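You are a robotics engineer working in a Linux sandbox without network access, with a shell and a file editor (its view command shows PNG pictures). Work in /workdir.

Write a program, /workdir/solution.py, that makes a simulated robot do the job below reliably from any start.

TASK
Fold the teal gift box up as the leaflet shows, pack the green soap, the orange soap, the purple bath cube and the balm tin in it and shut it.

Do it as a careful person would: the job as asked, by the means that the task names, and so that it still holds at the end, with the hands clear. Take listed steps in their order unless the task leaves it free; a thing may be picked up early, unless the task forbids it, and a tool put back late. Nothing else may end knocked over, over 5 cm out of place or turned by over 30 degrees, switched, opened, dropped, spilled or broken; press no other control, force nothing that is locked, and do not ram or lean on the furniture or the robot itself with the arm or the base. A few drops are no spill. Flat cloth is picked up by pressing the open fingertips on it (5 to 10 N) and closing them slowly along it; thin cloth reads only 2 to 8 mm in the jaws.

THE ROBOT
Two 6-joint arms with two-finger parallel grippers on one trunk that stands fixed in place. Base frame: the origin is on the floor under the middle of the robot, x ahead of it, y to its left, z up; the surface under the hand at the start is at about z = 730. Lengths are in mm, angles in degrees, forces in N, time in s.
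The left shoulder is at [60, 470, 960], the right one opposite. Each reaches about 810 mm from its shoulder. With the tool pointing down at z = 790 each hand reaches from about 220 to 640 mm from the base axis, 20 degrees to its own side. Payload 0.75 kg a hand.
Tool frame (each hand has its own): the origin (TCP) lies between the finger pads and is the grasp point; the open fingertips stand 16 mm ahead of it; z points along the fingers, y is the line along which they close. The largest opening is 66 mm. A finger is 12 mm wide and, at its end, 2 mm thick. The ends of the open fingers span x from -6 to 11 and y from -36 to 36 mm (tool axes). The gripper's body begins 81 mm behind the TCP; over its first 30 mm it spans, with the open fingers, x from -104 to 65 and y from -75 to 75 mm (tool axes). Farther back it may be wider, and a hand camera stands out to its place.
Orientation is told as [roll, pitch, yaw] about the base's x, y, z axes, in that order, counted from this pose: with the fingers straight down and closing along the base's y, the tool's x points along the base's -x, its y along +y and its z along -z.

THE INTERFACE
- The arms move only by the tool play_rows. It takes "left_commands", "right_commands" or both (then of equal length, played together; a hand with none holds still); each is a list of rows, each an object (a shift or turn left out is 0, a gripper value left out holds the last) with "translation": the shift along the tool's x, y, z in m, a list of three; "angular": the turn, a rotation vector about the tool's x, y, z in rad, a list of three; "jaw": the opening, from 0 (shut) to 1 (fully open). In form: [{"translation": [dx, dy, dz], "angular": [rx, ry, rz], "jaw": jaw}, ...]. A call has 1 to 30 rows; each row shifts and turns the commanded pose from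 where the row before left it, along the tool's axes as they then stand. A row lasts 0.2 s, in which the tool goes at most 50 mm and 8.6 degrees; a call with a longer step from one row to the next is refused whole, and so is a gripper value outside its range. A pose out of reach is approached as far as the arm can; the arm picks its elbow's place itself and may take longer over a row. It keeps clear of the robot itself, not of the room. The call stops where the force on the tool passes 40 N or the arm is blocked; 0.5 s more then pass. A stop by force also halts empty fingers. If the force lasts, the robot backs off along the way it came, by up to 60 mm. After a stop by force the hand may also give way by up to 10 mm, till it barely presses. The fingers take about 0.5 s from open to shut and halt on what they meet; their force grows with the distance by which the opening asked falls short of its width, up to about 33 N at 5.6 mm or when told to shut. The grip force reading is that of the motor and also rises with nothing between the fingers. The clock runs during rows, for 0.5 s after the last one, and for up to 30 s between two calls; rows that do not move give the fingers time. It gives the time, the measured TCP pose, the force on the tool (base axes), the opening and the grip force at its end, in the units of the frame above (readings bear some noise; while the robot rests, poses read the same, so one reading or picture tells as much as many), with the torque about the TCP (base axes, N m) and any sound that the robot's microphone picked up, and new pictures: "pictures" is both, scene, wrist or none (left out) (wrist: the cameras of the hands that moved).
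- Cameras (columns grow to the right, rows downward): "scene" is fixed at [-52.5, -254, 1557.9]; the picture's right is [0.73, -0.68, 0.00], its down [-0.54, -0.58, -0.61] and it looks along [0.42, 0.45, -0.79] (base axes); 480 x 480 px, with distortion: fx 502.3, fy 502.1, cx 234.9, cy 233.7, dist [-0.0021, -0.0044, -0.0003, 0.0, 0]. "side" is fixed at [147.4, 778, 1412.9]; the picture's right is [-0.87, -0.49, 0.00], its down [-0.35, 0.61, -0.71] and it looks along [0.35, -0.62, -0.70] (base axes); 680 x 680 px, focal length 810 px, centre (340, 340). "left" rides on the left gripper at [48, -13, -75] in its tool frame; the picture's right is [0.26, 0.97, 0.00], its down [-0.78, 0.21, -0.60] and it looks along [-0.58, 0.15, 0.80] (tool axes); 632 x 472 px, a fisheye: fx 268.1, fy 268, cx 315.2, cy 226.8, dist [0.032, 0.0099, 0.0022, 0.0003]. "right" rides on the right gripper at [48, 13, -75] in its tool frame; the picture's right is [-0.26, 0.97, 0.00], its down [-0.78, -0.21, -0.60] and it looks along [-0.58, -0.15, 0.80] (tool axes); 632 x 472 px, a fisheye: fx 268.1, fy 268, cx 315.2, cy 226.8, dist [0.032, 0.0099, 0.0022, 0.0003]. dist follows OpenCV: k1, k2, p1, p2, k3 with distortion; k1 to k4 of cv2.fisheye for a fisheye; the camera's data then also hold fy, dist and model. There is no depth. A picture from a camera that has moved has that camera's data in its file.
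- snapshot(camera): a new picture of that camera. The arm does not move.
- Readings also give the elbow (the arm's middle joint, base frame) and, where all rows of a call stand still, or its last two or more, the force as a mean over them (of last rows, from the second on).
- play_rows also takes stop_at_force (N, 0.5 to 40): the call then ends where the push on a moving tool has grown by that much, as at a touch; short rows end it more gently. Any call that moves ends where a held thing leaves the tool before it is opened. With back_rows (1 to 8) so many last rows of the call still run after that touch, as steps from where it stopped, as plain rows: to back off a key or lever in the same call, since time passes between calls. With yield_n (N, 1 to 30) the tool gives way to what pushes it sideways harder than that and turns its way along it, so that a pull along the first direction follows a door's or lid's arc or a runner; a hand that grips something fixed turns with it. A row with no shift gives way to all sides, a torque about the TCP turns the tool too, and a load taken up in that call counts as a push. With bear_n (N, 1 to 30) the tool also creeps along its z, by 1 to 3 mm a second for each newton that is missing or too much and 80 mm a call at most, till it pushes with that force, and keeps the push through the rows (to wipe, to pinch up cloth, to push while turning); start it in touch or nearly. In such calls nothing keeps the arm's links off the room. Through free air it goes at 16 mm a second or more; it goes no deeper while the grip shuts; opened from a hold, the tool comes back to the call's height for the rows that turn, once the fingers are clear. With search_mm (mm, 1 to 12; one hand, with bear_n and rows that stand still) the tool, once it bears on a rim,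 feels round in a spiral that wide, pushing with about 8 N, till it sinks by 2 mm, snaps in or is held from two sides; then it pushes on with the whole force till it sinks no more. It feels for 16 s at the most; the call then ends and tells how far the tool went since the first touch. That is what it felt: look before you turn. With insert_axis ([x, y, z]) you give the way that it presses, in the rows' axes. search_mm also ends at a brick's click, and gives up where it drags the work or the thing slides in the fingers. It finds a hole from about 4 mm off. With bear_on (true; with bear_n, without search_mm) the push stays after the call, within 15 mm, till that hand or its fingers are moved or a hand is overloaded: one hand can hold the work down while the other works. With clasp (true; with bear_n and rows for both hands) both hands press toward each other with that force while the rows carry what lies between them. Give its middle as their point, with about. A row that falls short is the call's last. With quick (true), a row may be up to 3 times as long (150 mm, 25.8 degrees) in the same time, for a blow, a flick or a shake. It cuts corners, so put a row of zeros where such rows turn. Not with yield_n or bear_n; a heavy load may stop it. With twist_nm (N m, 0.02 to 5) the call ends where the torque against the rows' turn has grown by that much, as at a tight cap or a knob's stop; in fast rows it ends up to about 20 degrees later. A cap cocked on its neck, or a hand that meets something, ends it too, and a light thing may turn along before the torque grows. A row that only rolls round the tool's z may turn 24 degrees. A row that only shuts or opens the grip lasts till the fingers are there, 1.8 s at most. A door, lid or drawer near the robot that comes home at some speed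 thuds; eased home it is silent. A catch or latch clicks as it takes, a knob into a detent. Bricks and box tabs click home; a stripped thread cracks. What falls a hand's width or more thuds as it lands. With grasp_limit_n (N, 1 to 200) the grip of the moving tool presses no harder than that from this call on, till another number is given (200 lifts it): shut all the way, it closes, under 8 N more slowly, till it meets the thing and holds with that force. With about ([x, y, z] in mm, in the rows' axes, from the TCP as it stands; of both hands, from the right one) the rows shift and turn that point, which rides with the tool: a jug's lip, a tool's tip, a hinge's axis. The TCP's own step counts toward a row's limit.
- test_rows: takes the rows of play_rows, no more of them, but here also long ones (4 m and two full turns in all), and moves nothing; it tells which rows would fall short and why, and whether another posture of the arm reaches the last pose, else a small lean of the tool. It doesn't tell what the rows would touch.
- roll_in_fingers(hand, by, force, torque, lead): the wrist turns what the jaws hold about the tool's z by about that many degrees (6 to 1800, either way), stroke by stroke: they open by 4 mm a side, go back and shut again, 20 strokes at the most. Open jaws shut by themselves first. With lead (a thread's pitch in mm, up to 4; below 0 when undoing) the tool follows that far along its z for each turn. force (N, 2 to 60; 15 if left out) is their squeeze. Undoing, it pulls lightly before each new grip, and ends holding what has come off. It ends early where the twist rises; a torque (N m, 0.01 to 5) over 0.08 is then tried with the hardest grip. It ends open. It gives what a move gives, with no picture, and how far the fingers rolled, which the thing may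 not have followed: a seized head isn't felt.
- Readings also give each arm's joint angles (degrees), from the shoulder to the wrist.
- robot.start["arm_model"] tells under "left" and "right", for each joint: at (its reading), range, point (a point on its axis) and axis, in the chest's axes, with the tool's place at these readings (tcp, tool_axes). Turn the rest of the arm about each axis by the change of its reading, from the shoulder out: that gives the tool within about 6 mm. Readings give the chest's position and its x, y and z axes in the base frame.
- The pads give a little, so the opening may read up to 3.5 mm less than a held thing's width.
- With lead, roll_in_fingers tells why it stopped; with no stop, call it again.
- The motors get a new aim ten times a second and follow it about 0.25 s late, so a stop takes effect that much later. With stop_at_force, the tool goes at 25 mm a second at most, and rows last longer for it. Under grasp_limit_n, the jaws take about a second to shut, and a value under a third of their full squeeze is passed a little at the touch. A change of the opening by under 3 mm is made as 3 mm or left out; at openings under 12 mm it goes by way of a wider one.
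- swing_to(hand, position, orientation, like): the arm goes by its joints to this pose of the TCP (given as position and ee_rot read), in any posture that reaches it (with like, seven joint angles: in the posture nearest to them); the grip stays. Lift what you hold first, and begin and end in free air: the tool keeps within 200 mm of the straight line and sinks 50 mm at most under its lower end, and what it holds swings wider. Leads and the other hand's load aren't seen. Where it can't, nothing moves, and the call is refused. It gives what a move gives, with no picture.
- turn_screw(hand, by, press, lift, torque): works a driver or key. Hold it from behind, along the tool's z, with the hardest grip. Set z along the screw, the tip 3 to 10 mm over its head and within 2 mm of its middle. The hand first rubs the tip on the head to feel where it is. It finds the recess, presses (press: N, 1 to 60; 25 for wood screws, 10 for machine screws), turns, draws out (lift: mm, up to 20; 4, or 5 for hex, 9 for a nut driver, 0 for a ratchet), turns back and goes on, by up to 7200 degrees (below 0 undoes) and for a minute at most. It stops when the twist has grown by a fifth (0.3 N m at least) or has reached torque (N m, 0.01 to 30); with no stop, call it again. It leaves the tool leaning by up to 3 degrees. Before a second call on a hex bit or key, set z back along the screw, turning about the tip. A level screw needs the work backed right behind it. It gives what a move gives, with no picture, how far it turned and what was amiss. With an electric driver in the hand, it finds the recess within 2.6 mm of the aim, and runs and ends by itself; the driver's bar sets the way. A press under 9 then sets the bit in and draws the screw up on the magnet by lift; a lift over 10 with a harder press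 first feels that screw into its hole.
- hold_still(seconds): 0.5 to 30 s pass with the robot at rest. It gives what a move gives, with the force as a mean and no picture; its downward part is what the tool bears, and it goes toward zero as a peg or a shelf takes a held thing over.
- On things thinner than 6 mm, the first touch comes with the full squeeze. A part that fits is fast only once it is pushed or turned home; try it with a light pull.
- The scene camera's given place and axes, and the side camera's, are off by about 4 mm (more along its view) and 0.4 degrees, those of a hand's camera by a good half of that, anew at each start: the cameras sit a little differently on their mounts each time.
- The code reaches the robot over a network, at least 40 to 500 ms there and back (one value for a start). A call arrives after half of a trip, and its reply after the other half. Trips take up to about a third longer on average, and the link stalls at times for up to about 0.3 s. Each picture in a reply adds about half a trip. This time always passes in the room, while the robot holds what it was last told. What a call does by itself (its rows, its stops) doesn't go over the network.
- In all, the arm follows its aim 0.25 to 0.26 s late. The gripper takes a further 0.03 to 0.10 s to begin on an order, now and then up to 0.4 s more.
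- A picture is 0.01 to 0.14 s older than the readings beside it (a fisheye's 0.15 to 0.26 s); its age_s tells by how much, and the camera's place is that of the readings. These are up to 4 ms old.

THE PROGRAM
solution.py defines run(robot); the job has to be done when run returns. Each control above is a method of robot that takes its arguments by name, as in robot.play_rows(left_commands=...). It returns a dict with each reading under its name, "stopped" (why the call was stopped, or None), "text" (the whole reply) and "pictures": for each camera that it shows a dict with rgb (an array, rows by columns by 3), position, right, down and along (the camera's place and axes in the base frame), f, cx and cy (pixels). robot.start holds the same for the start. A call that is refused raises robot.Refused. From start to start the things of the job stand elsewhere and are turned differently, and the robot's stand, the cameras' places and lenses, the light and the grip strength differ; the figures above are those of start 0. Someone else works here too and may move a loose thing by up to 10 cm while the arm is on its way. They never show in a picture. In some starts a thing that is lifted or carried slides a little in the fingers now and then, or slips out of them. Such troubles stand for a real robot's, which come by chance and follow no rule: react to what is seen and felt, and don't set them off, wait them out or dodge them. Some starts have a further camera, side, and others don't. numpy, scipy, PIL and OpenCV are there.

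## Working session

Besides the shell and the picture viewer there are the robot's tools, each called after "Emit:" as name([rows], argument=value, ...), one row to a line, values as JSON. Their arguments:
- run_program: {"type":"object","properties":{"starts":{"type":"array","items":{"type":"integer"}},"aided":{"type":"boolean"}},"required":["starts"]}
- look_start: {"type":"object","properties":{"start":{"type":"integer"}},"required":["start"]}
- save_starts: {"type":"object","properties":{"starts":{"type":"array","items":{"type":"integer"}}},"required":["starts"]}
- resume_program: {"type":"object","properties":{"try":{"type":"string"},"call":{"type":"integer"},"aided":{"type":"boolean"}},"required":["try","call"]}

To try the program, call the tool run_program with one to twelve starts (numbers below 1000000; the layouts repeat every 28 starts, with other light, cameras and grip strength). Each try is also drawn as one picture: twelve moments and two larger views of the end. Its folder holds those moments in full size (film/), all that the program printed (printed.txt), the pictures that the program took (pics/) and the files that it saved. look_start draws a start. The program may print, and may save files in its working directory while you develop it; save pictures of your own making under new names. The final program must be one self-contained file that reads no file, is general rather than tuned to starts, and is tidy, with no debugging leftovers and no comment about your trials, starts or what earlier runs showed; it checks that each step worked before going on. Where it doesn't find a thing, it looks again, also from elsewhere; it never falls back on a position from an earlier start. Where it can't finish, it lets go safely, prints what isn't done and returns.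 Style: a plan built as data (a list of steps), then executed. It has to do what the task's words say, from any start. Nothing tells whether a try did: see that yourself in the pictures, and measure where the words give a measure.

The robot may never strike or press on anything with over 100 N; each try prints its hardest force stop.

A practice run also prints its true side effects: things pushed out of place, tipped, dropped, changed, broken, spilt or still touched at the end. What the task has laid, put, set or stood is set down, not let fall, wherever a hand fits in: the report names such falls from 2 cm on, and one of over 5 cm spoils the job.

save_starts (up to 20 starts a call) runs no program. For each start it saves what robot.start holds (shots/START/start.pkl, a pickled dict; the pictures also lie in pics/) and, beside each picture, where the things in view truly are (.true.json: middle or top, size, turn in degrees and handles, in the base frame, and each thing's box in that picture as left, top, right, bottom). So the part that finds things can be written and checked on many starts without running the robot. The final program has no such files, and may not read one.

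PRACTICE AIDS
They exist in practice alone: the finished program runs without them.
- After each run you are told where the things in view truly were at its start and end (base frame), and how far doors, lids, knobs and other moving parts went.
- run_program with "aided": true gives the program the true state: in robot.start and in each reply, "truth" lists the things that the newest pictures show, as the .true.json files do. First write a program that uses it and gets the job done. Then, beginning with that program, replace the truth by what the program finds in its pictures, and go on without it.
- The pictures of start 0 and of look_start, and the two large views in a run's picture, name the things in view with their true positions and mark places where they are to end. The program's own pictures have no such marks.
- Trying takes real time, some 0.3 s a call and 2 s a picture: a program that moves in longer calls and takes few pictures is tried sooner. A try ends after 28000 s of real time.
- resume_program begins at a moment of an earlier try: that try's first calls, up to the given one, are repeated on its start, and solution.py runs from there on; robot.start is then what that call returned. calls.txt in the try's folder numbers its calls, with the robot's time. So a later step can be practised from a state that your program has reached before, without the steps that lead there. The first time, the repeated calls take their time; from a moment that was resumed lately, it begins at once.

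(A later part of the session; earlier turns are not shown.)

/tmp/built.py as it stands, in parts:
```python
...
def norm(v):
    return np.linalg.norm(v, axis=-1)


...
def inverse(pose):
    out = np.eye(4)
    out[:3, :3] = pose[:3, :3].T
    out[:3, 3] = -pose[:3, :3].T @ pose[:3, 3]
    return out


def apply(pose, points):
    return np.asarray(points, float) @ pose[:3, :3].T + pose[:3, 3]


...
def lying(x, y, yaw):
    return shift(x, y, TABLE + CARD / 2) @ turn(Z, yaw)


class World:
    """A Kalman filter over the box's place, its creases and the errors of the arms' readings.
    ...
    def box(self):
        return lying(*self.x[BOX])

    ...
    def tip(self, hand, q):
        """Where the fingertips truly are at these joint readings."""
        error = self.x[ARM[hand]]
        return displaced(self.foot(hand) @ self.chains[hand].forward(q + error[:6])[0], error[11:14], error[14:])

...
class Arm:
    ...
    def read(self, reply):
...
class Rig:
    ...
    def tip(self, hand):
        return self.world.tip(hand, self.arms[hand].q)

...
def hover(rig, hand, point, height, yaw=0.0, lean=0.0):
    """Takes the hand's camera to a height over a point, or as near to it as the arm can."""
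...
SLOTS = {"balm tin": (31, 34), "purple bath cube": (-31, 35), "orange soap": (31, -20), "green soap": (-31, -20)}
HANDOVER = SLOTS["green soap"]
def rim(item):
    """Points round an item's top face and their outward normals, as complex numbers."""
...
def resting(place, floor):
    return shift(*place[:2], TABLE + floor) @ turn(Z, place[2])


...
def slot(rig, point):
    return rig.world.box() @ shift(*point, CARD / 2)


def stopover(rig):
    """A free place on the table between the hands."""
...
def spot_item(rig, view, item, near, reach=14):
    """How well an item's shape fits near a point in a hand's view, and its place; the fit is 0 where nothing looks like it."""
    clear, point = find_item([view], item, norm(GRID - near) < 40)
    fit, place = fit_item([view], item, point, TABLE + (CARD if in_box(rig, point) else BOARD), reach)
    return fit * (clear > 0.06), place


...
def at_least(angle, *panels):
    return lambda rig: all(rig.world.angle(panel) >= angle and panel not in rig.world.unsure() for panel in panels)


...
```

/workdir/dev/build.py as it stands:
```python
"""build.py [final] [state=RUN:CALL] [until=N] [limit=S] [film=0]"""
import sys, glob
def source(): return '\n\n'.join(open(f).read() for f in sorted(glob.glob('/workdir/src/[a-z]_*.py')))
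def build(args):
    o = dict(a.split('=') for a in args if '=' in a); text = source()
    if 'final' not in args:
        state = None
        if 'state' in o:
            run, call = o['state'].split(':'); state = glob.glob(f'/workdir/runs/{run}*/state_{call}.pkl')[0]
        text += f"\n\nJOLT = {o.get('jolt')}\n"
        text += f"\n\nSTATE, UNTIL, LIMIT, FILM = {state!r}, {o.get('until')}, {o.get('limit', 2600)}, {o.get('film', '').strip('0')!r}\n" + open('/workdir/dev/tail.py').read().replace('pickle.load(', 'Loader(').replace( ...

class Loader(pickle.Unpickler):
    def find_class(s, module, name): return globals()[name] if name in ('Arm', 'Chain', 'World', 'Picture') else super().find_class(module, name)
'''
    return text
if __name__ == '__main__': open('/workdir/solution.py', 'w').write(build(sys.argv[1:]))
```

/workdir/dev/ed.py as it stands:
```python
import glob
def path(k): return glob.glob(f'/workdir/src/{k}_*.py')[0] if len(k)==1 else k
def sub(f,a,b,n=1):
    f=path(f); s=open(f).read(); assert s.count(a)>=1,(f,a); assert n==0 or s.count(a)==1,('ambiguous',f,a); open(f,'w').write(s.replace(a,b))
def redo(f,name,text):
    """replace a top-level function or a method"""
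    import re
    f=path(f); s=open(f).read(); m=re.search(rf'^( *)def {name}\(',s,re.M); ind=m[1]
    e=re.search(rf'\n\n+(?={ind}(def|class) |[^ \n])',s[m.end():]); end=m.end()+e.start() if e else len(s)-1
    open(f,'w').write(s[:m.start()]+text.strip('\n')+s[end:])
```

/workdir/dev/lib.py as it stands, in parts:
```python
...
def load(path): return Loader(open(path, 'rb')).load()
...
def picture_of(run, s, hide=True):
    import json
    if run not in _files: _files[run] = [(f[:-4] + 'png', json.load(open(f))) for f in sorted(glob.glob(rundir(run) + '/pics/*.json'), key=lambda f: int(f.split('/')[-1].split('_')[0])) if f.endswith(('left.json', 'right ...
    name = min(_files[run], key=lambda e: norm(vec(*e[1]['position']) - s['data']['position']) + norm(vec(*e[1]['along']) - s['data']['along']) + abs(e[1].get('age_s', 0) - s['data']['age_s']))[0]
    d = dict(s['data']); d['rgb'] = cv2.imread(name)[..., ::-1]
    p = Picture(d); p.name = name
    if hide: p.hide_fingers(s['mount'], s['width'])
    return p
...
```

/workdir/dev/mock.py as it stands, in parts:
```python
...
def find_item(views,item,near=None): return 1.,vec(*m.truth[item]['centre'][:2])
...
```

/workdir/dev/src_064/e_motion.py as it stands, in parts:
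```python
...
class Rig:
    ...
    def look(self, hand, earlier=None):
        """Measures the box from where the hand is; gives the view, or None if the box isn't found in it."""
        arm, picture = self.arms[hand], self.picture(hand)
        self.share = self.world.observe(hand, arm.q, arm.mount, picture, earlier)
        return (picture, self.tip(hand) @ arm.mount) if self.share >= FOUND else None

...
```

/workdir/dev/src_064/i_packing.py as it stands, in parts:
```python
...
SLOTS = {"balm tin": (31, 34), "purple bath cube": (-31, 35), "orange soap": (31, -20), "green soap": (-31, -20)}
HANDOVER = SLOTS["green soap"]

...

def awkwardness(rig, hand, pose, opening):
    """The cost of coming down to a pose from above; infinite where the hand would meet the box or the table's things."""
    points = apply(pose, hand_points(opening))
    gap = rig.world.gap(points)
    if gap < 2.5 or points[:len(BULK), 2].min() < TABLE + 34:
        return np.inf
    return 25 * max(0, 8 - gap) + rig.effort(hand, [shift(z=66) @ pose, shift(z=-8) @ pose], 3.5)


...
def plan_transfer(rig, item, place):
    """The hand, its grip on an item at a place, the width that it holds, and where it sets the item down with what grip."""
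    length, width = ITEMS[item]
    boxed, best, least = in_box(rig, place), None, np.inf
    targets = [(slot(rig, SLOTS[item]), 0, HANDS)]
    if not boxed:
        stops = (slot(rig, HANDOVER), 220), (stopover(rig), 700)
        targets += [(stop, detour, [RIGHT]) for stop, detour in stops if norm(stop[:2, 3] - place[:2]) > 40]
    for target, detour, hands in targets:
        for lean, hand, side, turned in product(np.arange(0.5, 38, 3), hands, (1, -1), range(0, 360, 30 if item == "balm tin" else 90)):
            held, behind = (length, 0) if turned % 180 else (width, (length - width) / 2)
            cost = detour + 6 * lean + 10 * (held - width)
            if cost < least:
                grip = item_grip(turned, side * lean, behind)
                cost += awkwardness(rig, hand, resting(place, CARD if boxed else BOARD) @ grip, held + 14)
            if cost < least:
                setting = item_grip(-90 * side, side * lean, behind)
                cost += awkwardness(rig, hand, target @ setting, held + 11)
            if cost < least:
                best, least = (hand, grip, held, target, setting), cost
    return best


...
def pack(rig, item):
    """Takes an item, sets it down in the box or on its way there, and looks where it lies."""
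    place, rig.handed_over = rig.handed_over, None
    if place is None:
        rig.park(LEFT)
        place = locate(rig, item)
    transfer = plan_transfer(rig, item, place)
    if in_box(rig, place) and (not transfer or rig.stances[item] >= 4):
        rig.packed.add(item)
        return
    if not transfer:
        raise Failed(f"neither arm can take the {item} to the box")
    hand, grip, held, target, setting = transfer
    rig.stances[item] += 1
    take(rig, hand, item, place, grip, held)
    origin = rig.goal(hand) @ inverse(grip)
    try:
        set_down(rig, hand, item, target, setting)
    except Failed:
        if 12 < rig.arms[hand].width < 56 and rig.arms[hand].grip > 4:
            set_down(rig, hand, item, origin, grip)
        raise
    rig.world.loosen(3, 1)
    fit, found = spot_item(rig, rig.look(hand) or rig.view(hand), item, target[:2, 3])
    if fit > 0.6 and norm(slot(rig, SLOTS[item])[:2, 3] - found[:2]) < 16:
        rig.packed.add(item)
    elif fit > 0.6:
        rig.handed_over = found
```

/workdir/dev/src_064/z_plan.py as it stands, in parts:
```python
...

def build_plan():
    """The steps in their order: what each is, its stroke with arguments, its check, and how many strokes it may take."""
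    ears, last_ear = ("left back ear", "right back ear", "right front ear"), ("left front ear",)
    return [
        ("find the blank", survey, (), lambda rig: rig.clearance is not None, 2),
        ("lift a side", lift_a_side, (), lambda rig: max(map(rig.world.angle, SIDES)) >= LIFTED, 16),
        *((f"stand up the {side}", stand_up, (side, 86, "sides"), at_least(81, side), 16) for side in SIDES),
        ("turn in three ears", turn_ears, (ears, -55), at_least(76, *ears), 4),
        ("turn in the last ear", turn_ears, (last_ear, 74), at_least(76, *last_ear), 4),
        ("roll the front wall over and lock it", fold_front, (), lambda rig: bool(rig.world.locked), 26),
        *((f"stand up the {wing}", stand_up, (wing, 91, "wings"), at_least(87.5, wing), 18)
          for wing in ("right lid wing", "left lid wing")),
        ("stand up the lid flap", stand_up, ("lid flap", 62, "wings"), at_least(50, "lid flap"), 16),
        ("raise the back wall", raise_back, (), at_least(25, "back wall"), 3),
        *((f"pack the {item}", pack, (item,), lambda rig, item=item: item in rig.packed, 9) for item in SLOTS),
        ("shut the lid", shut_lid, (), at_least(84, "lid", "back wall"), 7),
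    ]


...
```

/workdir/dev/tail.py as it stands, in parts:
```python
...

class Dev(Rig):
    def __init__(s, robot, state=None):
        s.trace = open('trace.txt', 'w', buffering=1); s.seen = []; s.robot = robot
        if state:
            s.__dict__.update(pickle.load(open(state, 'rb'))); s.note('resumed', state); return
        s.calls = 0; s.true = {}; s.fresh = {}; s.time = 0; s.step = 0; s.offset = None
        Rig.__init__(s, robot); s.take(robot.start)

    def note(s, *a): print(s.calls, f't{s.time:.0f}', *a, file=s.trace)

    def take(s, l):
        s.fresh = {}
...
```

```bash
cd /workdir && sed -n 88,112p src/e_motion.py && python3 - <<'EOF'
import sys; sys.path.insert(0,'dev')
from ed import *
sub('i','''def awkwardness(''','''def stowed(rig, item, place):
    """Whether an item at a place lies in its slot and leaves room behind the front wall for the lid's flap."""
    pose, points = inverse(rig.world.box()) @ resting(place, 0), rim(item)[0]
    outline = apply(pose, np.c_[points.real, points.imag, np.zeros(len(points))])
    return norm(pose[:2, 3] - SLOTS[item]) < 16 and outline[:, 1].min() > -47


def awkwardness(''')
sub('i','''        stops = (slot(rig, HANDOVER), 220), (stopover(rig), 700)
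''','''        stops = [(slot(rig, SLOTS[LAST]), 220)] * (LAST not in rig.packed) + [(stopover(rig), 700)]
''')
sub('i','''HANDOVER = SLOTS["green soap"]''','''LAST = list(SLOTS)[-1]''')
sub('i','''    if fit > 0.6 and norm(slot(rig, SLOTS[item])[:2, 3] - found[:2]) < 16:
        rig.packed.add(item)
    elif fit > 0.6:
        rig.handed_over = found''','''    if fit > 0.6 and stowed(rig, item, found):
        rig.packed.add(item)
    elif fit > 0.6:
        rig.handed_over = found


def look_over(rig):
    """Looks at all the items in the box at once; one that has been pushed out of its place counts as not packed."""
    hover(rig, LEFT, apply(rig.world.box(), (-30, -10, 0))[:2], 170)
    view = rig.look(LEFT) or rig.view(LEFT)
    for item, point in SLOTS.items():
        fit, found = spot_item(rig, view, item, slot(rig, point)[:2, 3])
        if not (fit > 0.6 and stowed(rig, item, found)):
            rig.packed.discard(item)
    rig.looked_over = True''')
sub('z','''def build_plan():''','''def is_packed(item):
    return lambda rig: item in rig.packed


def is_shut(rig):
    return at_least(83, "back wall")(rig) and at_least(88, "lid")(rig)


def build_plan():''')
sub('z','''        *((f"pack the {item}", pack, (item,), lambda rig, item=item: item in rig.packed, 9) for item in SLOTS),
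        ("shut the lid", shut_lid, (), at_least(84, "lid", "back wall"), 7),
''','''        *((f"pack the {item}", pack, (item,), is_packed(item), 9) for item in SLOTS),
        ("look the packing over", look_over, (), lambda rig: rig.looked_over, 3),
        *((f"see that the {item} lies well", pack, (item,), is_packed(item), 7) for item in SLOTS),
        ("shut the lid", shut_lid, (), is_shut, 7),
''')
EOF
grep -n "HANDOVER" src/*.py dev/*.py; sed -n '/def travel/,/def settle/p' src/e_motion.py; cat dev/mock.py | head -60
```

```text
                                 max(0.7 * gain, 0.15) * spin.clip(-1, 1))


class Rig:
    """The robot with what is known about the room."""

    def __init__(self, robot):
        self.robot = robot
        self.arms = {hand: Arm(hand, robot.start) for hand in HANDS}
        self.world = World({hand: arm.chain for hand, arm in self.arms.items()})
        self.fixed_cameras = [name for name in robot.start["pictures"] if name not in HANDS]
        self.clearance, self.share, self.clicks, self.troubled, self.covered = None, 0.0, 0, False, False
        self.packed, self.places, self.handed_over, self.stances = set(), {}, None, Counter()
        for hand, arm in self.arms.items():
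            self.check_mount(hand, arm.sight)
            arm.sight.hide_fingers(arm.mount, OPEN)

    def check_mount(self, hand, picture):
        arm = self.arms[hand]
        if arm.width > OPEN - 1 and arm.mount_matches < 44:
            mount, matches = fit_mount(picture, arm.given_mount, arm.width)
            if matches > arm.mount_matches:
                arm.mount, arm.mount_matches = mount, matches

    def tip(self, hand):
dev/packed_eval.py:19:        near = SLOTS[item] if norm(t-SLOTS[item])<30 else HANDOVER
    def travel(self, hand, pose, height=100.0, jaw=None):
        """Crosses over to a pose; the other hand gets out of the way first, unless it is holding the work."""
        if not self.arms[OTHER[hand]].push.any():
            self.park(OTHER[hand])
        self.cross(hand, pose, height, jaw)

    def withdraw(self, hand, back=0.0, height=120.0):
        """Eases off, draws the fingers back along themselves and lifts them, as far as the arm can."""
        here = self.goal(hand)
        out = shift(z=3) @ here @ shift(z=-back)
        poses = line(here, shift(z=3) @ here, 1.5) + line(shift(z=3) @ here, out, 15)
        poses += line(out, shift(z=max(0, TABLE + height - out[2, 3])) @ out)
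        self.play(hand, self.reach(hand, poses, self.arms[hand].aim))

    def picture(self, hand):
        """A picture from the hand once it has come to rest; the picture's place renews the readings."""
        arm = self.arms[hand]
        time.sleep(0.3)
        picture = Picture(self.call("snapshot", camera=hand)["pictures"][hand])
        arm.reading = picture.pose @ inverse(arm.given_mount)
        arm.q = arm.chain.solve(arm.reading, arm.q)[0]
        self.check_mount(hand, picture)
        picture.hide_fingers(arm.mount, arm.width)
        return picture

    def fixed_views(self):
        pictures = [Picture(self.call("snapshot", camera=name)["pictures"][name]) for name in self.fixed_cameras]
        return [(picture, picture.pose) for picture in pictures]

    def view(self, hand):
        """A picture from the hand, with the camera's true pose."""
        picture = self.picture(hand)
        return picture, self.tip(hand) @ self.arms[hand].mount

    def look(self, hand, earlier=None):
        """Measures the box from where the hand is; gives the view, or None if the box isn't found in it."""
        arm, picture = self.arms[hand], self.picture(hand)
        self.share = self.world.observe(hand, arm.q, arm.mount, picture, earlier)
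        return (picture, self.tip(hand) @ arm.mount) if self.share >= FOUND else None

    def settle(self, hand, target, within=2.5, look=False):
"""kinematic stand-in for crash tests: python3 dev/mock.py [-c] START..."""
import sys; sys.path.insert(0,'/workdir/dev')
exec(open('/workdir/dev/lib.py').read())
from cam import start, truth
CHECK='-c' in sys.argv
class Mock:
    class Refused(Exception): pass
    def __init__(s,n):
        s.start=start(n); s.truth=truth(n); s.t=0; s.near={}; s.packs=[]
        s.arm={h:Arm(h,s.start) for h in HANDS}; s.T={h:a.reading@inverse(TIP) for h,a in s.arm.items()}; s.q={h:a.q for h,a in s.arm.items()}; s.w={h:66. for h in HANDS}
    def reply(s):
        l={'stopped':None,'time':s.t,'text':'','pictures':{}}
        for h in HANDS:
            T=s.T[h]; q=np.zeros(7); q[JOINTS]=s.q[h]
            l.update({h+'_position':T[:3,3],h+'_ee_rot':Rotation.from_matrix(T[:3,:3]@DOWN[:3,:3]).as_euler('xyz',degrees=True),h+'_joint angles':q,h+'_width':s.w[h],h+'_grip_force':0,h+'_torque':[0,0,0],h+'_contact_force':[0,0,0]})
        return l
    def play_rows(s,**k):
        st=[]; f=sys._getframe()
        while f: st.append(f); f=f.f_back
        names=[f.f_code.co_name for f in st]; g=[f for f in st if f.f_code.co_name=='call'][0].f_locals['self']
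        for h in HANDS:
            rows=k.get(h+'_commands') or []; assert len(rows)<=30
            for r in rows:
                t=np.array(r.get('translation',(0,0,0)))*1000; a=np.degrees(r.get('angular',(0,0,0))); assert norm(t)<=50 and norm(a)<=8.6
                s.T[h]=s.T[h]@shift(*t)@turn(a); s.q[h],e=s.arm[h].chain.solve(s.T[h]@TIP,s.q[h]); s.t+=.2
                if 'jaw' in r:
                    s.w[h]=r['jaw']*66
                    if r['jaw']==0 and h==RIGHT and 'roll_over' in names: s.w[h]=6
                    if r['jaw']==0 and 'pack' in names: s.w[h]=st[names.index('pack')].f_locals['held']-1
                    if 'pack' in names and 'release' in names and r['jaw']<1:
                        v=st[names.index('pack')].f_locals; P=g.world.box()@np.eye(4)@inverse(g.world.box())@v['target']@v['setting']@inverse(v['grip']); s.truth[v['item']]=dict(centre=P[:3,3],yaw=np.degrees(np.arctan2(P[1,0],P[0,0])))
                        s.packs.append(f"{h[0]}{np.degrees(np.arccos(-v['grip'][2,2])):.0f}"+('x' if v['held']>40 else '')+('T' if not in_box(g,v['target'][:2,3]) else '>' if norm((v['target']-slot(g,SLOTS[v['item']]))[:3,3])>3 else ''))
                if CHECK:
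                    tips={n:s.T[n]@TIP for n in HANDS}; out=[]
                    if norm(tips[LEFT][:3,3]-tips[RIGHT][:3,3])<330: out.append(hands(tips[LEFT],s.w[LEFT],tips[RIGHT],s.w[RIGHT],12))
                    if tips[h][2,3]<TABLE+230 and g.clearance is not None: out+=card(h,inverse(g.world.box())@tips[h],s.w[h],g.world.x[ANGLES],hmin=0 if 'cross' in names else 45,gap=12)[:1]
                    for o in out:
                        if o[0]<(12 if 'cross' in names or o[2] not in list(SHORT.values())+['table'] else 4):
                            key=(h[0],'>'.join(n for n in names[::-1] if n not in PLUMBING|{'play_rows','<module>'})[-45:],o[2]); s.near[key]=min(s.near.get(key,(99,)),o[:2])
        s.t+=.6; l=s.reply()
        if 'press_tabs' in names and LEFT+'_commands' in k and g.arms[LEFT].push[2]<-15: l['heard']='click, click'
        return l
    def hold_still(s,seconds): s.t+=seconds; return s.reply()
    def snapshot(s,camera):
        d=dict(s.start['pictures'][camera]); s.t+=.7
        if camera in HANDS:
            C=s.T[camera]@TIP@s.arm[camera].given_mount; d.update(position=C[:3,3],right=C[:3,0],down=C[:3,1],along=C[:3,2],rgb=d['rgb']*0)
        return {'pictures':{camera:d},'time':s.t}
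def observe(w,hand,*a):
    w.looks[hand]+=1
    for n in NAMES[1:]: w.expect(n,w.angle(n),.5)
    w.cov[BOX,BOX]=np.eye(3); return 1.
STIFFNESS=STIFFNESS*1e6; FRICTION=FRICTION*0; Arm.sag=lambda s,q:np.zeros(6); World.observe=observe; time.sleep=lambda t:0
def fit_item(views,item,near,floor,reach=30):
    t=m.truth[item]; return (1.,vec(*(t['centre'][:2] if floor<770 else near),t['yaw']))
def find_item(views,item,near=None): return 1.,vec(*m.truth[item]['centre'][:2])
def g_end(tr): return tr[-2].split('@')[-1]
if __name__=='__main__':
  for n in [int(a) for a in sys.argv[1:] if a[0]!='-']:
    os.makedirs(f'/tmp/mock/{n}',exist_ok=True); os.chdir(f'/tmp/mock/{n}'); m=Mock(n); t0=time.time(); print(n,end=' ')
```

```bash
cd /workdir && python3 - <<'EOF'
import sys; sys.path.insert(0,'dev')
from ed import *
sub('e','''        self.packed, self.places, self.handed_over, self.stances = set(), {}, None, Counter()
''','''        self.packed, self.places, self.handed_over, self.looked_over = set(), {}, None, False
        self.stances = Counter()
''')
sub('dev/tail.py','''class Dev(Rig):
''','''class Dev(Rig):
    looked_over = False

''')
sub('dev/packed_eval.py','HANDOVER','SLOTS[LAST]')
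sub('dev/mock.py','def find_item(views,item,near=None)','def find_item(views,item,area=None)')
EOF
ls runs/064_start45/state_66*; python3 dev/build.py state=064_start45:664
```

```text
runs/064_start45/state_664.pkl
```

Emit:
resume_program(try="064_start45", call=664, aided=true)

```text
start 45: the program ran to its end; ended at 1483 s after 83 calls; force stops 0; side effects: none; picture: runs/065_start45/film.png
truly, at the start (base frame, mm): teal gift box middle [468.0, 186.0, 731.0], turned -13.0 degrees; green soap middle [426.0, -84.0, 747.0], turned -59.0 degrees; teal gift box inside top [468.0, 188.0, 732.0], turned -13.0 degrees; orange soap middle [391.0, -199.0, 747.0], turned -66.0 degrees; purple bath cube middle [466.0, -160.0, 747.0], turned -57.0 degrees; balm tin middle [352.0, -122.0, 747.0], turned -63.0 degrees; bamboo soap board middle [409.0, -141.0, 734.0], turned -63.0 degrees; teal gift box left side middle [353.0, 213.0, 731.0], turned to -0.0 degrees (shut 90.0, open 0.0); teal gift box left front ear middle [334.0, 129.0, 731.0], turned to -0.0 degrees (shut 90.0, open 0.0); teal gift box left back ear middle [373.0, 297.0, 731.0], turned to 0.0 degrees (shut 90.0, open 0.0); teal gift box front wall middle [449.0, 102.0, 731.0], turned to -0.0 degrees (shut 90.0, open 0.0); teal gift box inner wall middle [435.0, 45.0, 731.0], turned to 0.0 degrees (shut 90.0, open 0.0); teal gift box back wall middle [488.0, 271.0, 731.0], turned to -0.0 degrees (shut 90.0, open 0.0); teal gift box wall top middle [442.0, 73.0, 731.0], turned to -0.0 degrees (shut 90.0, open 0.0); teal gift box left lid wing middle [403.0, 379.0, 731.0], turned to 0.0 degrees (shut 90.0, open 0.0); teal gift box lid middle [507.0, 352.0, 731.0], turned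 to -0.0 degrees (shut 90.0, open 0.0)
truly, at the end (base frame, mm): teal gift box middle [340.0, 183.0, 731.0], turned 1.0 degrees; green soap middle [309.0, 169.0, 741.0], turned 92.0 degrees; teal gift box inside top [340.0, 184.0, 732.0], turned 1.0 degrees; orange soap middle [373.0, 166.0, 741.0], turned -92.0 degrees; balm tin middle [371.0, 216.0, 741.0], turned 117.0 degrees; teal gift box wall top middle [340.0, 126.0, 785.0], turned to 89.6 degrees (shut 90.0, open 0.0); teal gift box left lid wing middle [253.0, 185.0, 763.0], turned to 90.8 degrees (shut 90.0, open 0.0); teal gift box left front ear middle [279.0, 125.0, 758.0], turned to 89.6 degrees (shut 90.0, open 0.0); teal gift box lid middle [340.0, 189.0, 783.0], turned to 93.8 degrees (shut 90.0, open 0.0); teal gift box left side middle [249.0, 182.0, 758.0], turned to 89.6 degrees (shut 90.0, open 0.0); teal gift box lid flap middle [340.0, 132.0, 759.0], turned to 86.1 degrees (shut 90.0, open 0.0); teal gift box inner wall middle [340.0, 128.0, 758.0], turned to 89.6 degrees (shut 90.0, open 0.0); teal gift box front wall middle [340.0, 123.0, 758.0], turned to 89.5 degrees (shut 90.0, open 0.0); teal gift box left back ear middle [277.0, 240.0, 758.0], turned to 89.5 degrees (shut 90.0, open 0.0); teal gift box back wall middle [339.0, 244.0, 758.0], turned to 87.8 degrees (shut 90.0, open 0.0); teal gift box right lid wing middle [427.0, 187.0, 763.0], turned to 90.3 degrees (shut 90.0, open 0.0)
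truly, parts that move: teal gift box left side turns from 90 (shut) to 0 (open) degrees: -0 at the start, -0 to 144.9 on the way, 89.6 at the end; teal gift box left front ear turns from 90 (shut) to 0 (open) degrees: -0 at the start, -8.4 to 150.5 on the way, 89.6 at the end; teal gift box left back ear turns from 90 (shut) to 0 (open) degrees: 0 at the start, -8.6 to 149.8 on the way, 89.5 at the end; teal gift box front wall turns from 90 (shut) to 0 (open) degrees: -0 at the start, -1.4 to 90.5 on the way, 89.5 at the end; teal gift box inner wall turns from 90 (shut) to 0 (open) degrees: 0 at the start, 0 to 135.2 on the way, 89.6 at the end; teal gift box back wall turns from 90 (shut) to 0 (open) degrees: -0 at the start, -2.1 to 90.4 on the way, 87.8 at the end; teal gift box wall top turns from 90 (shut) to 0 (open) degrees: -0 at the start, -2.3 to 91.1 on the way, 89.6 at the end; teal gift box left lid wing turns from 90 (shut) to 0 (open) degrees: 0 at the start, 0 to 155.6 on the way, 90.8 at the end
The box is folded, packed and shut.
```

```bash
cd /workdir && python3 dev/tr.py 065_45 664 760 | cut -c1-170 | grep -n "##\|look\|FAIL"; ls runs/065_start45/pics | grep png | tr '\n' ' '
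```

```text
2:664 ## pack the orange soap | rbe=87 lbe=87 bw=38 flap=60 rlw=91 llw=94/92 @344 126 -1
17:684 look l pack:2032 0.94 @340 118 3 moved[-3.1 -8. 3.1] err[2.4 0.8 -0.5]
18:684 ## pack the green soap | @340 118 3
33:704 look r pack:2032 0.91 @340 116 3 moved[-0.6 -2. 0.6] err[1.9 -1.1 0.1]
34:704 ## look the packing over | @340 116 3
36:706 L look_over>hover>tr 14 [16 -12 168][0 0 -3] e[-2 1 -1] F[-6 10 -1] w66.0
37:707 look l look_over:2042 0.90 @339 116 3 moved[-0.6 0. -0.1] err[1.3 -1.1 0. ]
38:707 ## shut the lid | @339 116 3
40:709 look l pinch>approach>approach 0.94 @340 116 3 moved[1. 0.5 -0.1] err[2.3 -0.6 -0. ]
49:718 look l tuck_flap>make_room>inspect 0.63 bw=38~30 @345 179 1 moved[4.1 -2.1 0.4] err[4.8 -2.7 -0.3]
51:720 look l tuck_flap>make_room>inspect 0.85 @343 180 1 moved[-1.8 0.4 0. ] err[3. -2.2 -0.3]
54:723 look r hold>approach>approach 0.90 @342 180 1 moved[-0.6 0.5 -0. ] err[2.3 -1.7 -0.3]
74:745 look l shut_lid>inspect 0.72 bw=88 lid=92/94 flap=88/86~3 @341 181 1 moved[-1.2 0.9 0.1] err[1.1 -1.8 -0.2]
76:747 look l shut_lid>inspect 0.85 @345 183 1 moved[4.1 1.5 -0.1] err[5.2 -0.2 -0.3]
77:747 ## end @345 183 1
726_left.png 728_scene.png 729_side.png 731_right.png 734_left.png 740_left.png 746_left.png 748_scene.png 749_side.png 751_right.png 753_right.png 760_right.png 766_right.png 769_left.png 771_left.png 780_left.png 782_left.png 786_right.png 806_left.png 808_left.png 810_left.png 
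```

View /workdir/runs/065_start45/pics/769_left.png

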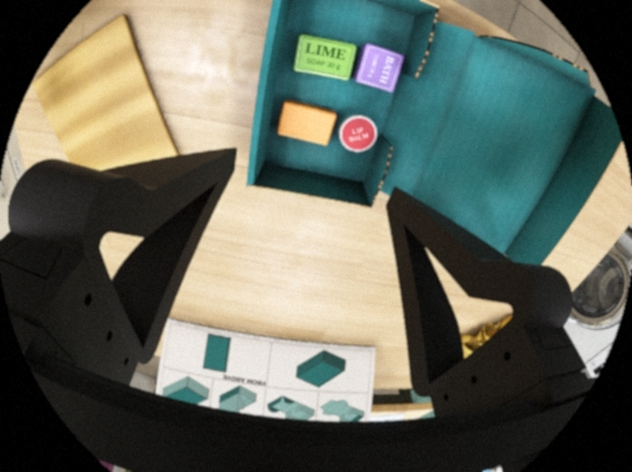

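```bash
cd /workdir && cat > dev/over_eval.py <<'EOF'
"""look_over: fits and places against the truth"""
import sys; exec(open('/workdir/dev/lib.py').read())
class R: pass
for d in sorted(glob.glob(f'/workdir/runs/{sys.argv[1]}_start*')):
    run = d.split('/')[-1]
    chains, seen = load(d + '/seen.pkl')
    for s in seen:
        if not s['where'].startswith('look_over') or 'post' not in s: continue
        w = World(chains); w.x = s['post'].copy()
        p = picture_of(run, s); v = (p, w.tip(s['hand'], s['q']) @ s['mount'])
        rig = R(); rig.world = w; out=[]
        for item in SLOTS:
            fit, place = spot_item(rig, v, item, slot(rig,SLOTS[item])[:2,3])
            f = apply(inverse(w.box()),(*place[:2],0))[:2]; t=''
            if item in s['fresh']:
                (bx,by,_),byaw,_ = s['true']['box']; t = apply(inverse(lying(bx,by,byaw)),(*s['fresh'][item][0][:2],0))[:2].round().astype(int)
            out.append(f"{fit:.2f} {f.round().astype(int)}{t}{'' if stowed(rig,item,place) else ' NOT'}")
        print(run, ' | '.join(out))
EOF
OMP_NUM_THREADS=1 python3 dev/over_eval.py 065
```

```text
065_start45 1.90 [36 34][34 32] | 1.93 [-30  37][-31  35] | 1.80 [ 36 -18][ 35 -18] | 1.98 [-27 -13][-28 -15]
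```

```bash
cd /workdir && python3 dev/build.py state=065_start45:704 && sed -i 's/^    rig.looked_over = True$/    rig.looked_over = True; rig.packed.clear()/' solution.py && grep -n "packed.clear" solution.py
```

```text
2047:    rig.looked_over = True; rig.packed.clear()
```

Emit:
resume_program(try="065_start45", call=704, aided=true)

```text
start 45: the program ran to its end; ended at 1635 s after 123 calls; force stops 0; side effects: none; picture: runs/066_start45/film.png
truly, at the start (base frame, mm): teal gift box middle [468.0, 186.0, 731.0], turned -13.0 degrees; green soap middle [426.0, -84.0, 747.0], turned -59.0 degrees; teal gift box inside top [468.0, 188.0, 732.0], turned -13.0 degrees; orange soap middle [391.0, -199.0, 747.0], turned -66.0 degrees; purple bath cube middle [466.0, -160.0, 747.0], turned -57.0 degrees; balm tin middle [352.0, -122.0, 747.0], turned -63.0 degrees; bamboo soap board middle [409.0, -141.0, 734.0], turned -63.0 degrees; teal gift box left side middle [353.0, 213.0, 731.0], turned to -0.0 degrees (shut 90.0, open 0.0); teal gift box left front ear middle [334.0, 129.0, 731.0], turned to -0.0 degrees (shut 90.0, open 0.0); teal gift box left back ear middle [373.0, 297.0, 731.0], turned to 0.0 degrees (shut 90.0, open 0.0); teal gift box front wall middle [449.0, 102.0, 731.0], turned to -0.0 degrees (shut 90.0, open 0.0); teal gift box inner wall middle [435.0, 45.0, 731.0], turned to 0.0 degrees (shut 90.0, open 0.0); teal gift box back wall middle [488.0, 271.0, 731.0], turned to -0.0 degrees (shut 90.0, open 0.0); teal gift box wall top middle [442.0, 73.0, 731.0], turned to -0.0 degrees (shut 90.0, open 0.0); teal gift box left lid wing middle [403.0, 379.0, 731.0], turned to 0.0 degrees (shut 90.0, open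 0.0); teal gift box lid middle [507.0, 352.0, 731.0], turned to -0.0 degrees (shut 90.0, open 0.0)
truly, at the end (base frame, mm): teal gift box middle [339.0, 185.0, 731.0], turned 0.0 degrees; green soap middle [308.0, 166.0, 741.0], turned 89.0 degrees; teal gift box inside top [339.0, 186.0, 732.0], turned 0.0 degrees; orange soap middle [371.0, 167.0, 741.0], turned -91.0 degrees; balm tin middle [369.0, 221.0, 741.0], turned 151.0 degrees; teal gift box wall top middle [339.0, 127.0, 785.0], turned to 89.6 degrees (shut 90.0, open 0.0); teal gift box left lid wing middle [252.0, 188.0, 763.0], turned to 90.8 degrees (shut 90.0, open 0.0); teal gift box lid middle [339.0, 190.0, 783.0], turned to 93.8 degrees (shut 90.0, open 0.0); teal gift box left front ear middle [277.0, 128.0, 758.0], turned to 89.6 degrees (shut 90.0, open 0.0); teal gift box left side middle [248.0, 185.0, 758.0], turned to 89.6 degrees (shut 90.0, open 0.0); teal gift box lid flap middle [339.0, 134.0, 759.0], turned to 86.1 degrees (shut 90.0, open 0.0); teal gift box inner wall middle [339.0, 130.0, 758.0], turned to 89.6 degrees (shut 90.0, open 0.0); teal gift box front wall middle [339.0, 125.0, 758.0], turned to 89.5 degrees (shut 90.0, open 0.0); teal gift box left back ear middle [277.0, 242.0, 758.0], turned to 89.5 degrees (shut 90.0, open 0.0); teal gift box back wall middle [339.0, 245.0, 758.0], turned to 87.9 degrees (shut 90.0, open 0.0); teal gift box right lid wing middle [426.0, 187.0, 763.0], turned to 90.3 degrees (shut 90.0, open 0.0)
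truly, parts that move: teal gift box left side turns from 90 (shut) to 0 (open) degrees: -0 at the start, -0 to 89.6 on the way, 89.6 at the end; teal gift box left front ear turns from 90 (shut) to 0 (open) degrees: -0 at the start, -0 to 89.6 on the way, 89.6 at the end; teal gift box left back ear turns from 90 (shut) to 0 (open) degrees: 0 at the start, 0 to 89.5 on the way, 89.5 at the end; teal gift box front wall turns from 90 (shut) to 0 (open) degrees: -0 at the start, -0 to 90.5 on the way, 89.5 at the end; teal gift box inner wall turns from 90 (shut) to 0 (open) degrees: 0 at the start, 0 to 89.6 on the way, 89.6 at the end; teal gift box back wall turns from 90 (shut) to 0 (open) degrees: -0 at the start, -0 to 90.5 on the way, 87.9 at the end; teal gift box wall top turns from 90 (shut) to 0 (open) degrees: -0 at the start, -0 to 91 on the way, 89.6 at the end; teal gift box left lid wing turns from 90 (shut) to 0 (open) degrees: 0 at the start, 0 to 92.3 on the way, 90.8 at the end
The box is folded, packed and shut.
```

```bash
cd /workdir && cp -r src dev/src_067 && python3 dev/build.py final && wc -l solution.py && head -40 solution.py && grep -n "truth\|open(\|pickle\|print(" solution.py; python3 -m pyflakes solution.py 2>&1 | head; awk 'length > 135' solution.py | wc -l; md5sum solution.py
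```

```text
2131 solution.py
import re
import time
from collections import Counter
from functools import partial
from itertools import product

import cv2
import numpy as np
from scipy.spatial.transform import Rotation

X, Y, Z = np.eye(3)
TABLE = 730.0
HANDS = LEFT, RIGHT = "left", "right"


def vec(*values):
    return np.array(values, float)


def norm(v):
    return np.linalg.norm(v, axis=-1)


def sin(degrees):
    return np.sin(np.radians(degrees))


def cos(degrees):
    return np.cos(np.radians(degrees))


def polar(radius, degrees):
    """A point in the plane across the x axis, at an angle from y toward z."""
    return radius * vec(0, cos(degrees), sin(degrees))


def shift(x=0.0, y=0.0, z=0.0):
    pose = np.eye(4)
    pose[:3, 3] = x, y, z
    return pose
1206:def footprint(rig):
1213:    points = np.vstack([footprint(rig), [(x, y, 0) for x, y in needed]])
1244:    crowded = crowding(rig, footprint(rig), ways[:, ::2])
1443:    bother = sum(crowding(rig, footprint(rig), now + share * moves) for share in (0.5, 1)) / 4
2116:            print(f"{name}: {trouble}")
2125:            print("Not done:", "; ".join(name for name, *_ in plan[number:]))
2127:    print("The box is folded, packed and shut.")
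python3.13: No module named pyflakes
1
8a8e9a2b346de4504fa090b467305559  solution.py
```

Emit:
run_program(starts=[60,61,62,63,64,65,66,67,68,69,70,72])

```text
start 60: the program ran to its end; ended at 1692 s after 709 calls; force stops 0; side effects: none; picture: runs/067_start60/film.png
truly, at the start (base frame, mm): teal gift box middle [492.0, 203.0, 731.0], turned -32.0 degrees; green soap middle [445.0, -151.0, 747.0], turned 15.0 degrees; teal gift box inside top [493.0, 204.0, 732.0], turned -32.0 degrees; orange soap middle [545.0, -216.0, 747.0], turned 8.0 degrees; purple bath cube middle [529.0, -134.0, 747.0], turned 17.0 degrees; balm tin middle [461.0, -233.0, 747.0], turned 11.0 degrees; teal gift box wall top middle [432.0, 104.0, 731.0], turned to 0.0 degrees (shut 90.0, open 0.0); teal gift box inner wall middle [416.0, 80.0, 731.0], turned to 0.0 degrees (shut 90.0, open 0.0); teal gift box front wall middle [447.0, 129.0, 731.0], turned to -0.0 degrees (shut 90.0, open 0.0); teal gift box left front ear middle [347.0, 191.0, 731.0], turned to -0.0 degrees (shut 90.0, open 0.0); teal gift box left side middle [392.0, 265.0, 731.0], turned to -0.0 degrees (shut 90.0, open 0.0); teal gift box right front ear middle [547.0, 68.0, 731.0], turned to -0.0 degrees (shut 90.0, open 0.0); teal gift box right side middle [593.0, 141.0, 731.0], turned to -0.0 degrees (shut 90.0, open 0.0); teal gift box back wall middle [538.0, 277.0, 731.0], turned to -0.0 degrees (shut 90.0, open 0.0); teal gift box left back ear middle [437.0, 338.0, 731.0], turned to 0.0 degrees (shut 90.0, open 0.0); bamboo soap board middle [495.0, -184.0, 734.0], turned 11.0 degrees
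truly, at the end (base frame, mm): teal gift box middle [334.0, 185.0, 731.0], turned 0.0 degrees; green soap middle [304.0, 166.0, 741.0], turned 88.0 degrees; teal gift box inside top [334.0, 186.0, 732.0], turned 0.0 degrees; orange soap middle [368.0, 172.0, 741.0], turned -89.0 degrees; purple bath cube middle [304.0, 219.0, 741.0], turned 0.0 degrees; balm tin middle [365.0, 223.0, 741.0], turned 72.0 degrees; teal gift box wall top middle [334.0, 128.0, 785.0], turned to 94.4 degrees (shut 90.0, open 0.0); teal gift box left lid wing middle [247.0, 188.0, 763.0], turned to 91.3 degrees (shut 90.0, open 0.0); teal gift box left front ear middle [272.0, 128.0, 758.0], turned to 89.6 degrees (shut 90.0, open 0.0); teal gift box lid middle [334.0, 191.0, 783.0], turned to 94.2 degrees (shut 90.0, open 0.0); teal gift box left side middle [243.0, 185.0, 758.0], turned to 89.8 degrees (shut 90.0, open 0.0); teal gift box lid flap middle [334.0, 134.0, 758.0], turned to 85.7 degrees (shut 90.0, open 0.0); teal gift box inner wall middle [334.0, 131.0, 758.0], turned to 84.8 degrees (shut 90.0, open 0.0); teal gift box front wall middle [334.0, 125.0, 758.0], turned to 89.5 degrees (shut 90.0, open 0.0); teal gift box left back ear middle [272.0, 243.0, 758.0], turned to 89.5 degrees (shut 90.0, open 0.0); teal gift box back wall middle [334.0, 246.0, 758.0], turned to 87.9 degrees (shut 90.0, open 0.0)
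truly, parts that move: teal gift box wall top turns from 90 (shut) to 0 (open) degrees: 0 at the start, -9.9 to 95.8 on the way, 94.4 at the end; teal gift box inner wall turns from 90 (shut) to 0 (open) degrees: 0 at the start, 0 to 138.6 on the way, 84.8 at the end; teal gift box front wall turns from 90 (shut) to 0 (open) degrees: -0 at the start, -5.5 to 90.6 on the way, 89.5 at the end; teal gift box left front ear turns from 90 (shut) to 0 (open) degrees: -0 at the start, -11.1 to 149.4 on the way, 89.6 at the end; teal gift box left side turns from 90 (shut) to 0 (open) degrees: -0 at the start, -0 to 146.2 on the way, 89.8 at the end; teal gift box right front ear turns from 90 (shut) to 0 (open) degrees: -0 at the start, -11.9 to 146 on the way, 89.6 at the end; teal gift box right side turns from 90 (shut) to 0 (open) degrees: -0 at the start, -0 to 146.6 on the way, 89.8 at the end; teal gift box back wall turns from 90 (shut) to 0 (open) degrees: -0 at the start, -2.6 to 90.5 on the way, 87.9 at the end
roll the front wall over and lock it: the right hand is held off its place
pack the orange soap: the orange soap isn't in the jaws
The box is folded, packed and shut.

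start 61: the program ran to its end; ended at 1383 s after 686 calls; force stops 0; side effects: none; picture: runs/067_start61/film.png
truly, at the start (base frame, mm): teal gift box middle [371.0, 217.0, 731.0], turned 169.0 degrees; green soap middle [381.0, -214.0, 747.0], turned 107.0 degrees; teal gift box inside top [371.0, 216.0, 732.0], turned 169.0 degrees; orange soap middle [443.0, -111.0, 747.0], turned 100.0 degrees; purple bath cube middle [361.0, -130.0, 747.0], turned 109.0 degrees; balm tin middle [462.0, -195.0, 747.0], turned 103.0 degrees; bamboo soap board middle [412.0, -163.0, 734.0], turned 103.0 degrees; teal gift box back wall middle [355.0, 132.0, 731.0], turned to -0.0 degrees (shut 90.0, open 0.0); teal gift box lid flap middle [323.0, -27.0, 731.0], turned to -0.0 degrees (shut 90.0, open 0.0); teal gift box right back ear middle [239.0, 155.0, 731.0], turned to 0.0 degrees (shut 90.0, open 0.0); teal gift box lid middle [339.0, 51.0, 731.0], turned to -0.0 degrees (shut 90.0, open 0.0); teal gift box right lid wing middle [233.0, 68.0, 731.0], turned to 0.0 degrees (shut 90.0, open 0.0); teal gift box right side middle [255.0, 240.0, 731.0], turned to -0.0 degrees (shut 90.0, open 0.0); teal gift box left back ear middle [470.0, 110.0, 731.0], turned to 0.0 degrees (shut 90.0, open 0.0); teal gift box left lid wing middle [444.0, 27.0, 731.0], turned to 0.0 degrees (shut 90.0, open 0.0); teal gift box left side middle [487.0, 194.0, 731.0], turned to -0.0 degrees (shut 90.0, open 0.0)
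truly, at the end (base frame, mm): teal gift box middle [340.0, 184.0, 731.0], turned 0.0 degrees; green soap middle [312.0, 166.0, 741.0], turned -90.0 degrees; teal gift box inside top [340.0, 185.0, 732.0], turned 0.0 degrees; orange soap middle [370.0, 165.0, 741.0], turned -90.0 degrees; purple bath cube middle [309.0, 220.0, 741.0], turned 2.0 degrees; balm tin middle [368.0, 221.0, 741.0], turned 165.0 degrees; teal gift box wall top middle [341.0, 126.0, 785.0], turned to 91.5 degrees (shut 90.0, open 0.0); teal gift box left lid wing middle [252.0, 186.0, 764.0], turned to 88.1 degrees (shut 90.0, open 0.0); teal gift box left front ear middle [279.0, 126.0, 758.0], turned to 89.6 degrees (shut 90.0, open 0.0); teal gift box lid middle [340.0, 189.0, 784.0], turned to 93.6 degrees (shut 90.0, open 0.0); teal gift box left side middle [249.0, 183.0, 758.0], turned to 89.5 degrees (shut 90.0, open 0.0); teal gift box lid flap middle [341.0, 133.0, 759.0], turned to 86.3 degrees (shut 90.0, open 0.0); teal gift box inner wall middle [341.0, 129.0, 758.0], turned to 87.8 degrees (shut 90.0, open 0.0); teal gift box front wall middle [341.0, 124.0, 758.0], turned to 89.5 degrees (shut 90.0, open 0.0); teal gift box left back ear middle [278.0, 241.0, 758.0], turned to 89.5 degrees (shut 90.0, open 0.0); teal gift box back wall middle [340.0, 245.0, 758.0], turned to 87.8 degrees (shut 90.0, open 0.0)
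truly, parts that move: teal gift box back wall turns from 90 (shut) to 0 (open) degrees: -0 at the start, -2.4 to 90.5 on the way, 87.8 at the end; teal gift box lid flap turns from 90 (shut) to 0 (open) degrees: -0 at the start, -0 to 108.4 on the way, 86.3 at the end; teal gift box right back ear turns from 90 (shut) to 0 (open) degrees: 0 at the start, -12.7 to 147.9 on the way, 89.5 at the end; teal gift box lid turns from 90 (shut) to 0 (open) degrees: -0 at the start, -10.4 to 93.6 on the way, 93.6 at the end; teal gift box right lid wing turns from 90 (shut) to 0 (open) degrees: 0 at the start, 0 to 158.6 on the way, 90.5 at the end; teal gift box right side turns from 90 (shut) to 0 (open) degrees: -0 at the start, -0 to 146.9 on the way, 89.7 at the end; teal gift box left back ear turns from 90 (shut) to 0 (open) degrees: 0 at the start, -7.8 to 150.4 on the way, 89.5 at the end; teal gift box left lid wing turns from 90 (shut) to 0 (open) degrees: 0 at the start, 0 to 148 on the way, 88.1 at the end
stand up the right lid wing: a pose is out of the left arm's reach
The box is folded, packed and shut.

start 62: the program ran to its end; ended at 1720 s after 745 calls; force stops 1, the hardest at 40 N; side effects: none; picture: runs/067_start62/film.png
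truly, at the start (base frame, mm): teal gift box middle [325.0, 149.0, 731.0], turned -97.0 degrees; green soap middle [378.0, -237.0, 747.0], turned -139.0 degrees; teal gift box inside top [327.0, 149.0, 732.0], turned -97.0 degrees; orange soap middle [259.0, -222.0, 747.0], turned -146.0 degrees; purple bath cube middle [309.0, -289.0, 747.0], turned -137.0 degrees; balm tin middle [327.0, -170.0, 747.0], turned -143.0 degrees; bamboo soap board middle [318.0, -229.0, 734.0], turned -143.0 degrees; teal gift box right side middle [310.0, 32.0, 731.0], turned to -0.0 degrees (shut 90.0, open 0.0); teal gift box back wall middle [411.0, 138.0, 731.0], turned to -0.0 degrees (shut 90.0, open 0.0); teal gift box right back ear middle [395.0, 21.0, 731.0], turned to 0.0 degrees (shut 90.0, open 0.0); teal gift box front wall middle [239.0, 160.0, 731.0], turned to -0.0 degrees (shut 90.0, open 0.0); teal gift box right front ear middle [224.0, 43.0, 731.0], turned to -0.0 degrees (shut 90.0, open 0.0); teal gift box wall top middle [210.0, 164.0, 731.0], turned to -0.0 degrees (shut 90.0, open 0.0); teal gift box lid middle [494.0, 127.0, 731.0], turned to -0.0 degrees (shut 90.0, open 0.0); teal gift box right lid wing middle [483.0, 20.0, 731.0], turned to 0.0 degrees (shut 90.0, open 0.0); teal gift box left side middle [341.0, 266.0, 731.0], turned to -0.0 degrees (shut 90.0, open 0.0)
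truly, at the end (base frame, mm): teal gift box middle [337.0, 186.0, 731.0], turned 0.0 degrees; green soap middle [308.0, 173.0, 741.0], turned -90.0 degrees; teal gift box inside top [337.0, 187.0, 732.0], turned 0.0 degrees; orange soap middle [369.0, 166.0, 741.0], turned 90.0 degrees; purple bath cube middle [311.0, 223.0, 741.0], turned 89.0 degrees; balm tin middle [366.0, 221.0, 741.0], turned 37.0 degrees; teal gift box wall top middle [337.0, 129.0, 785.0], turned to 90.9 degrees (shut 90.0, open 0.0); teal gift box left lid wing middle [249.0, 190.0, 764.0], turned to 88.7 degrees (shut 90.0, open 0.0); teal gift box left front ear middle [275.0, 129.0, 758.0], turned to 89.6 degrees (shut 90.0, open 0.0); teal gift box lid middle [337.0, 192.0, 784.0], turned to 93.5 degrees (shut 90.0, open 0.0); teal gift box left side middle [246.0, 187.0, 758.0], turned to 89.6 degrees (shut 90.0, open 0.0); teal gift box lid flap middle [337.0, 135.0, 759.0], turned to 86.4 degrees (shut 90.0, open 0.0); teal gift box inner wall middle [337.0, 131.0, 758.0], turned to 88.3 degrees (shut 90.0, open 0.0); teal gift box front wall middle [337.0, 126.0, 758.0], turned to 89.5 degrees (shut 90.0, open 0.0); teal gift box left back ear middle [275.0, 244.0, 758.0], turned to 89.5 degrees (shut 90.0, open 0.0); teal gift box back wall middle [338.0, 247.0, 758.0], turned to 87.8 degrees (shut 90.0, open 0.0)
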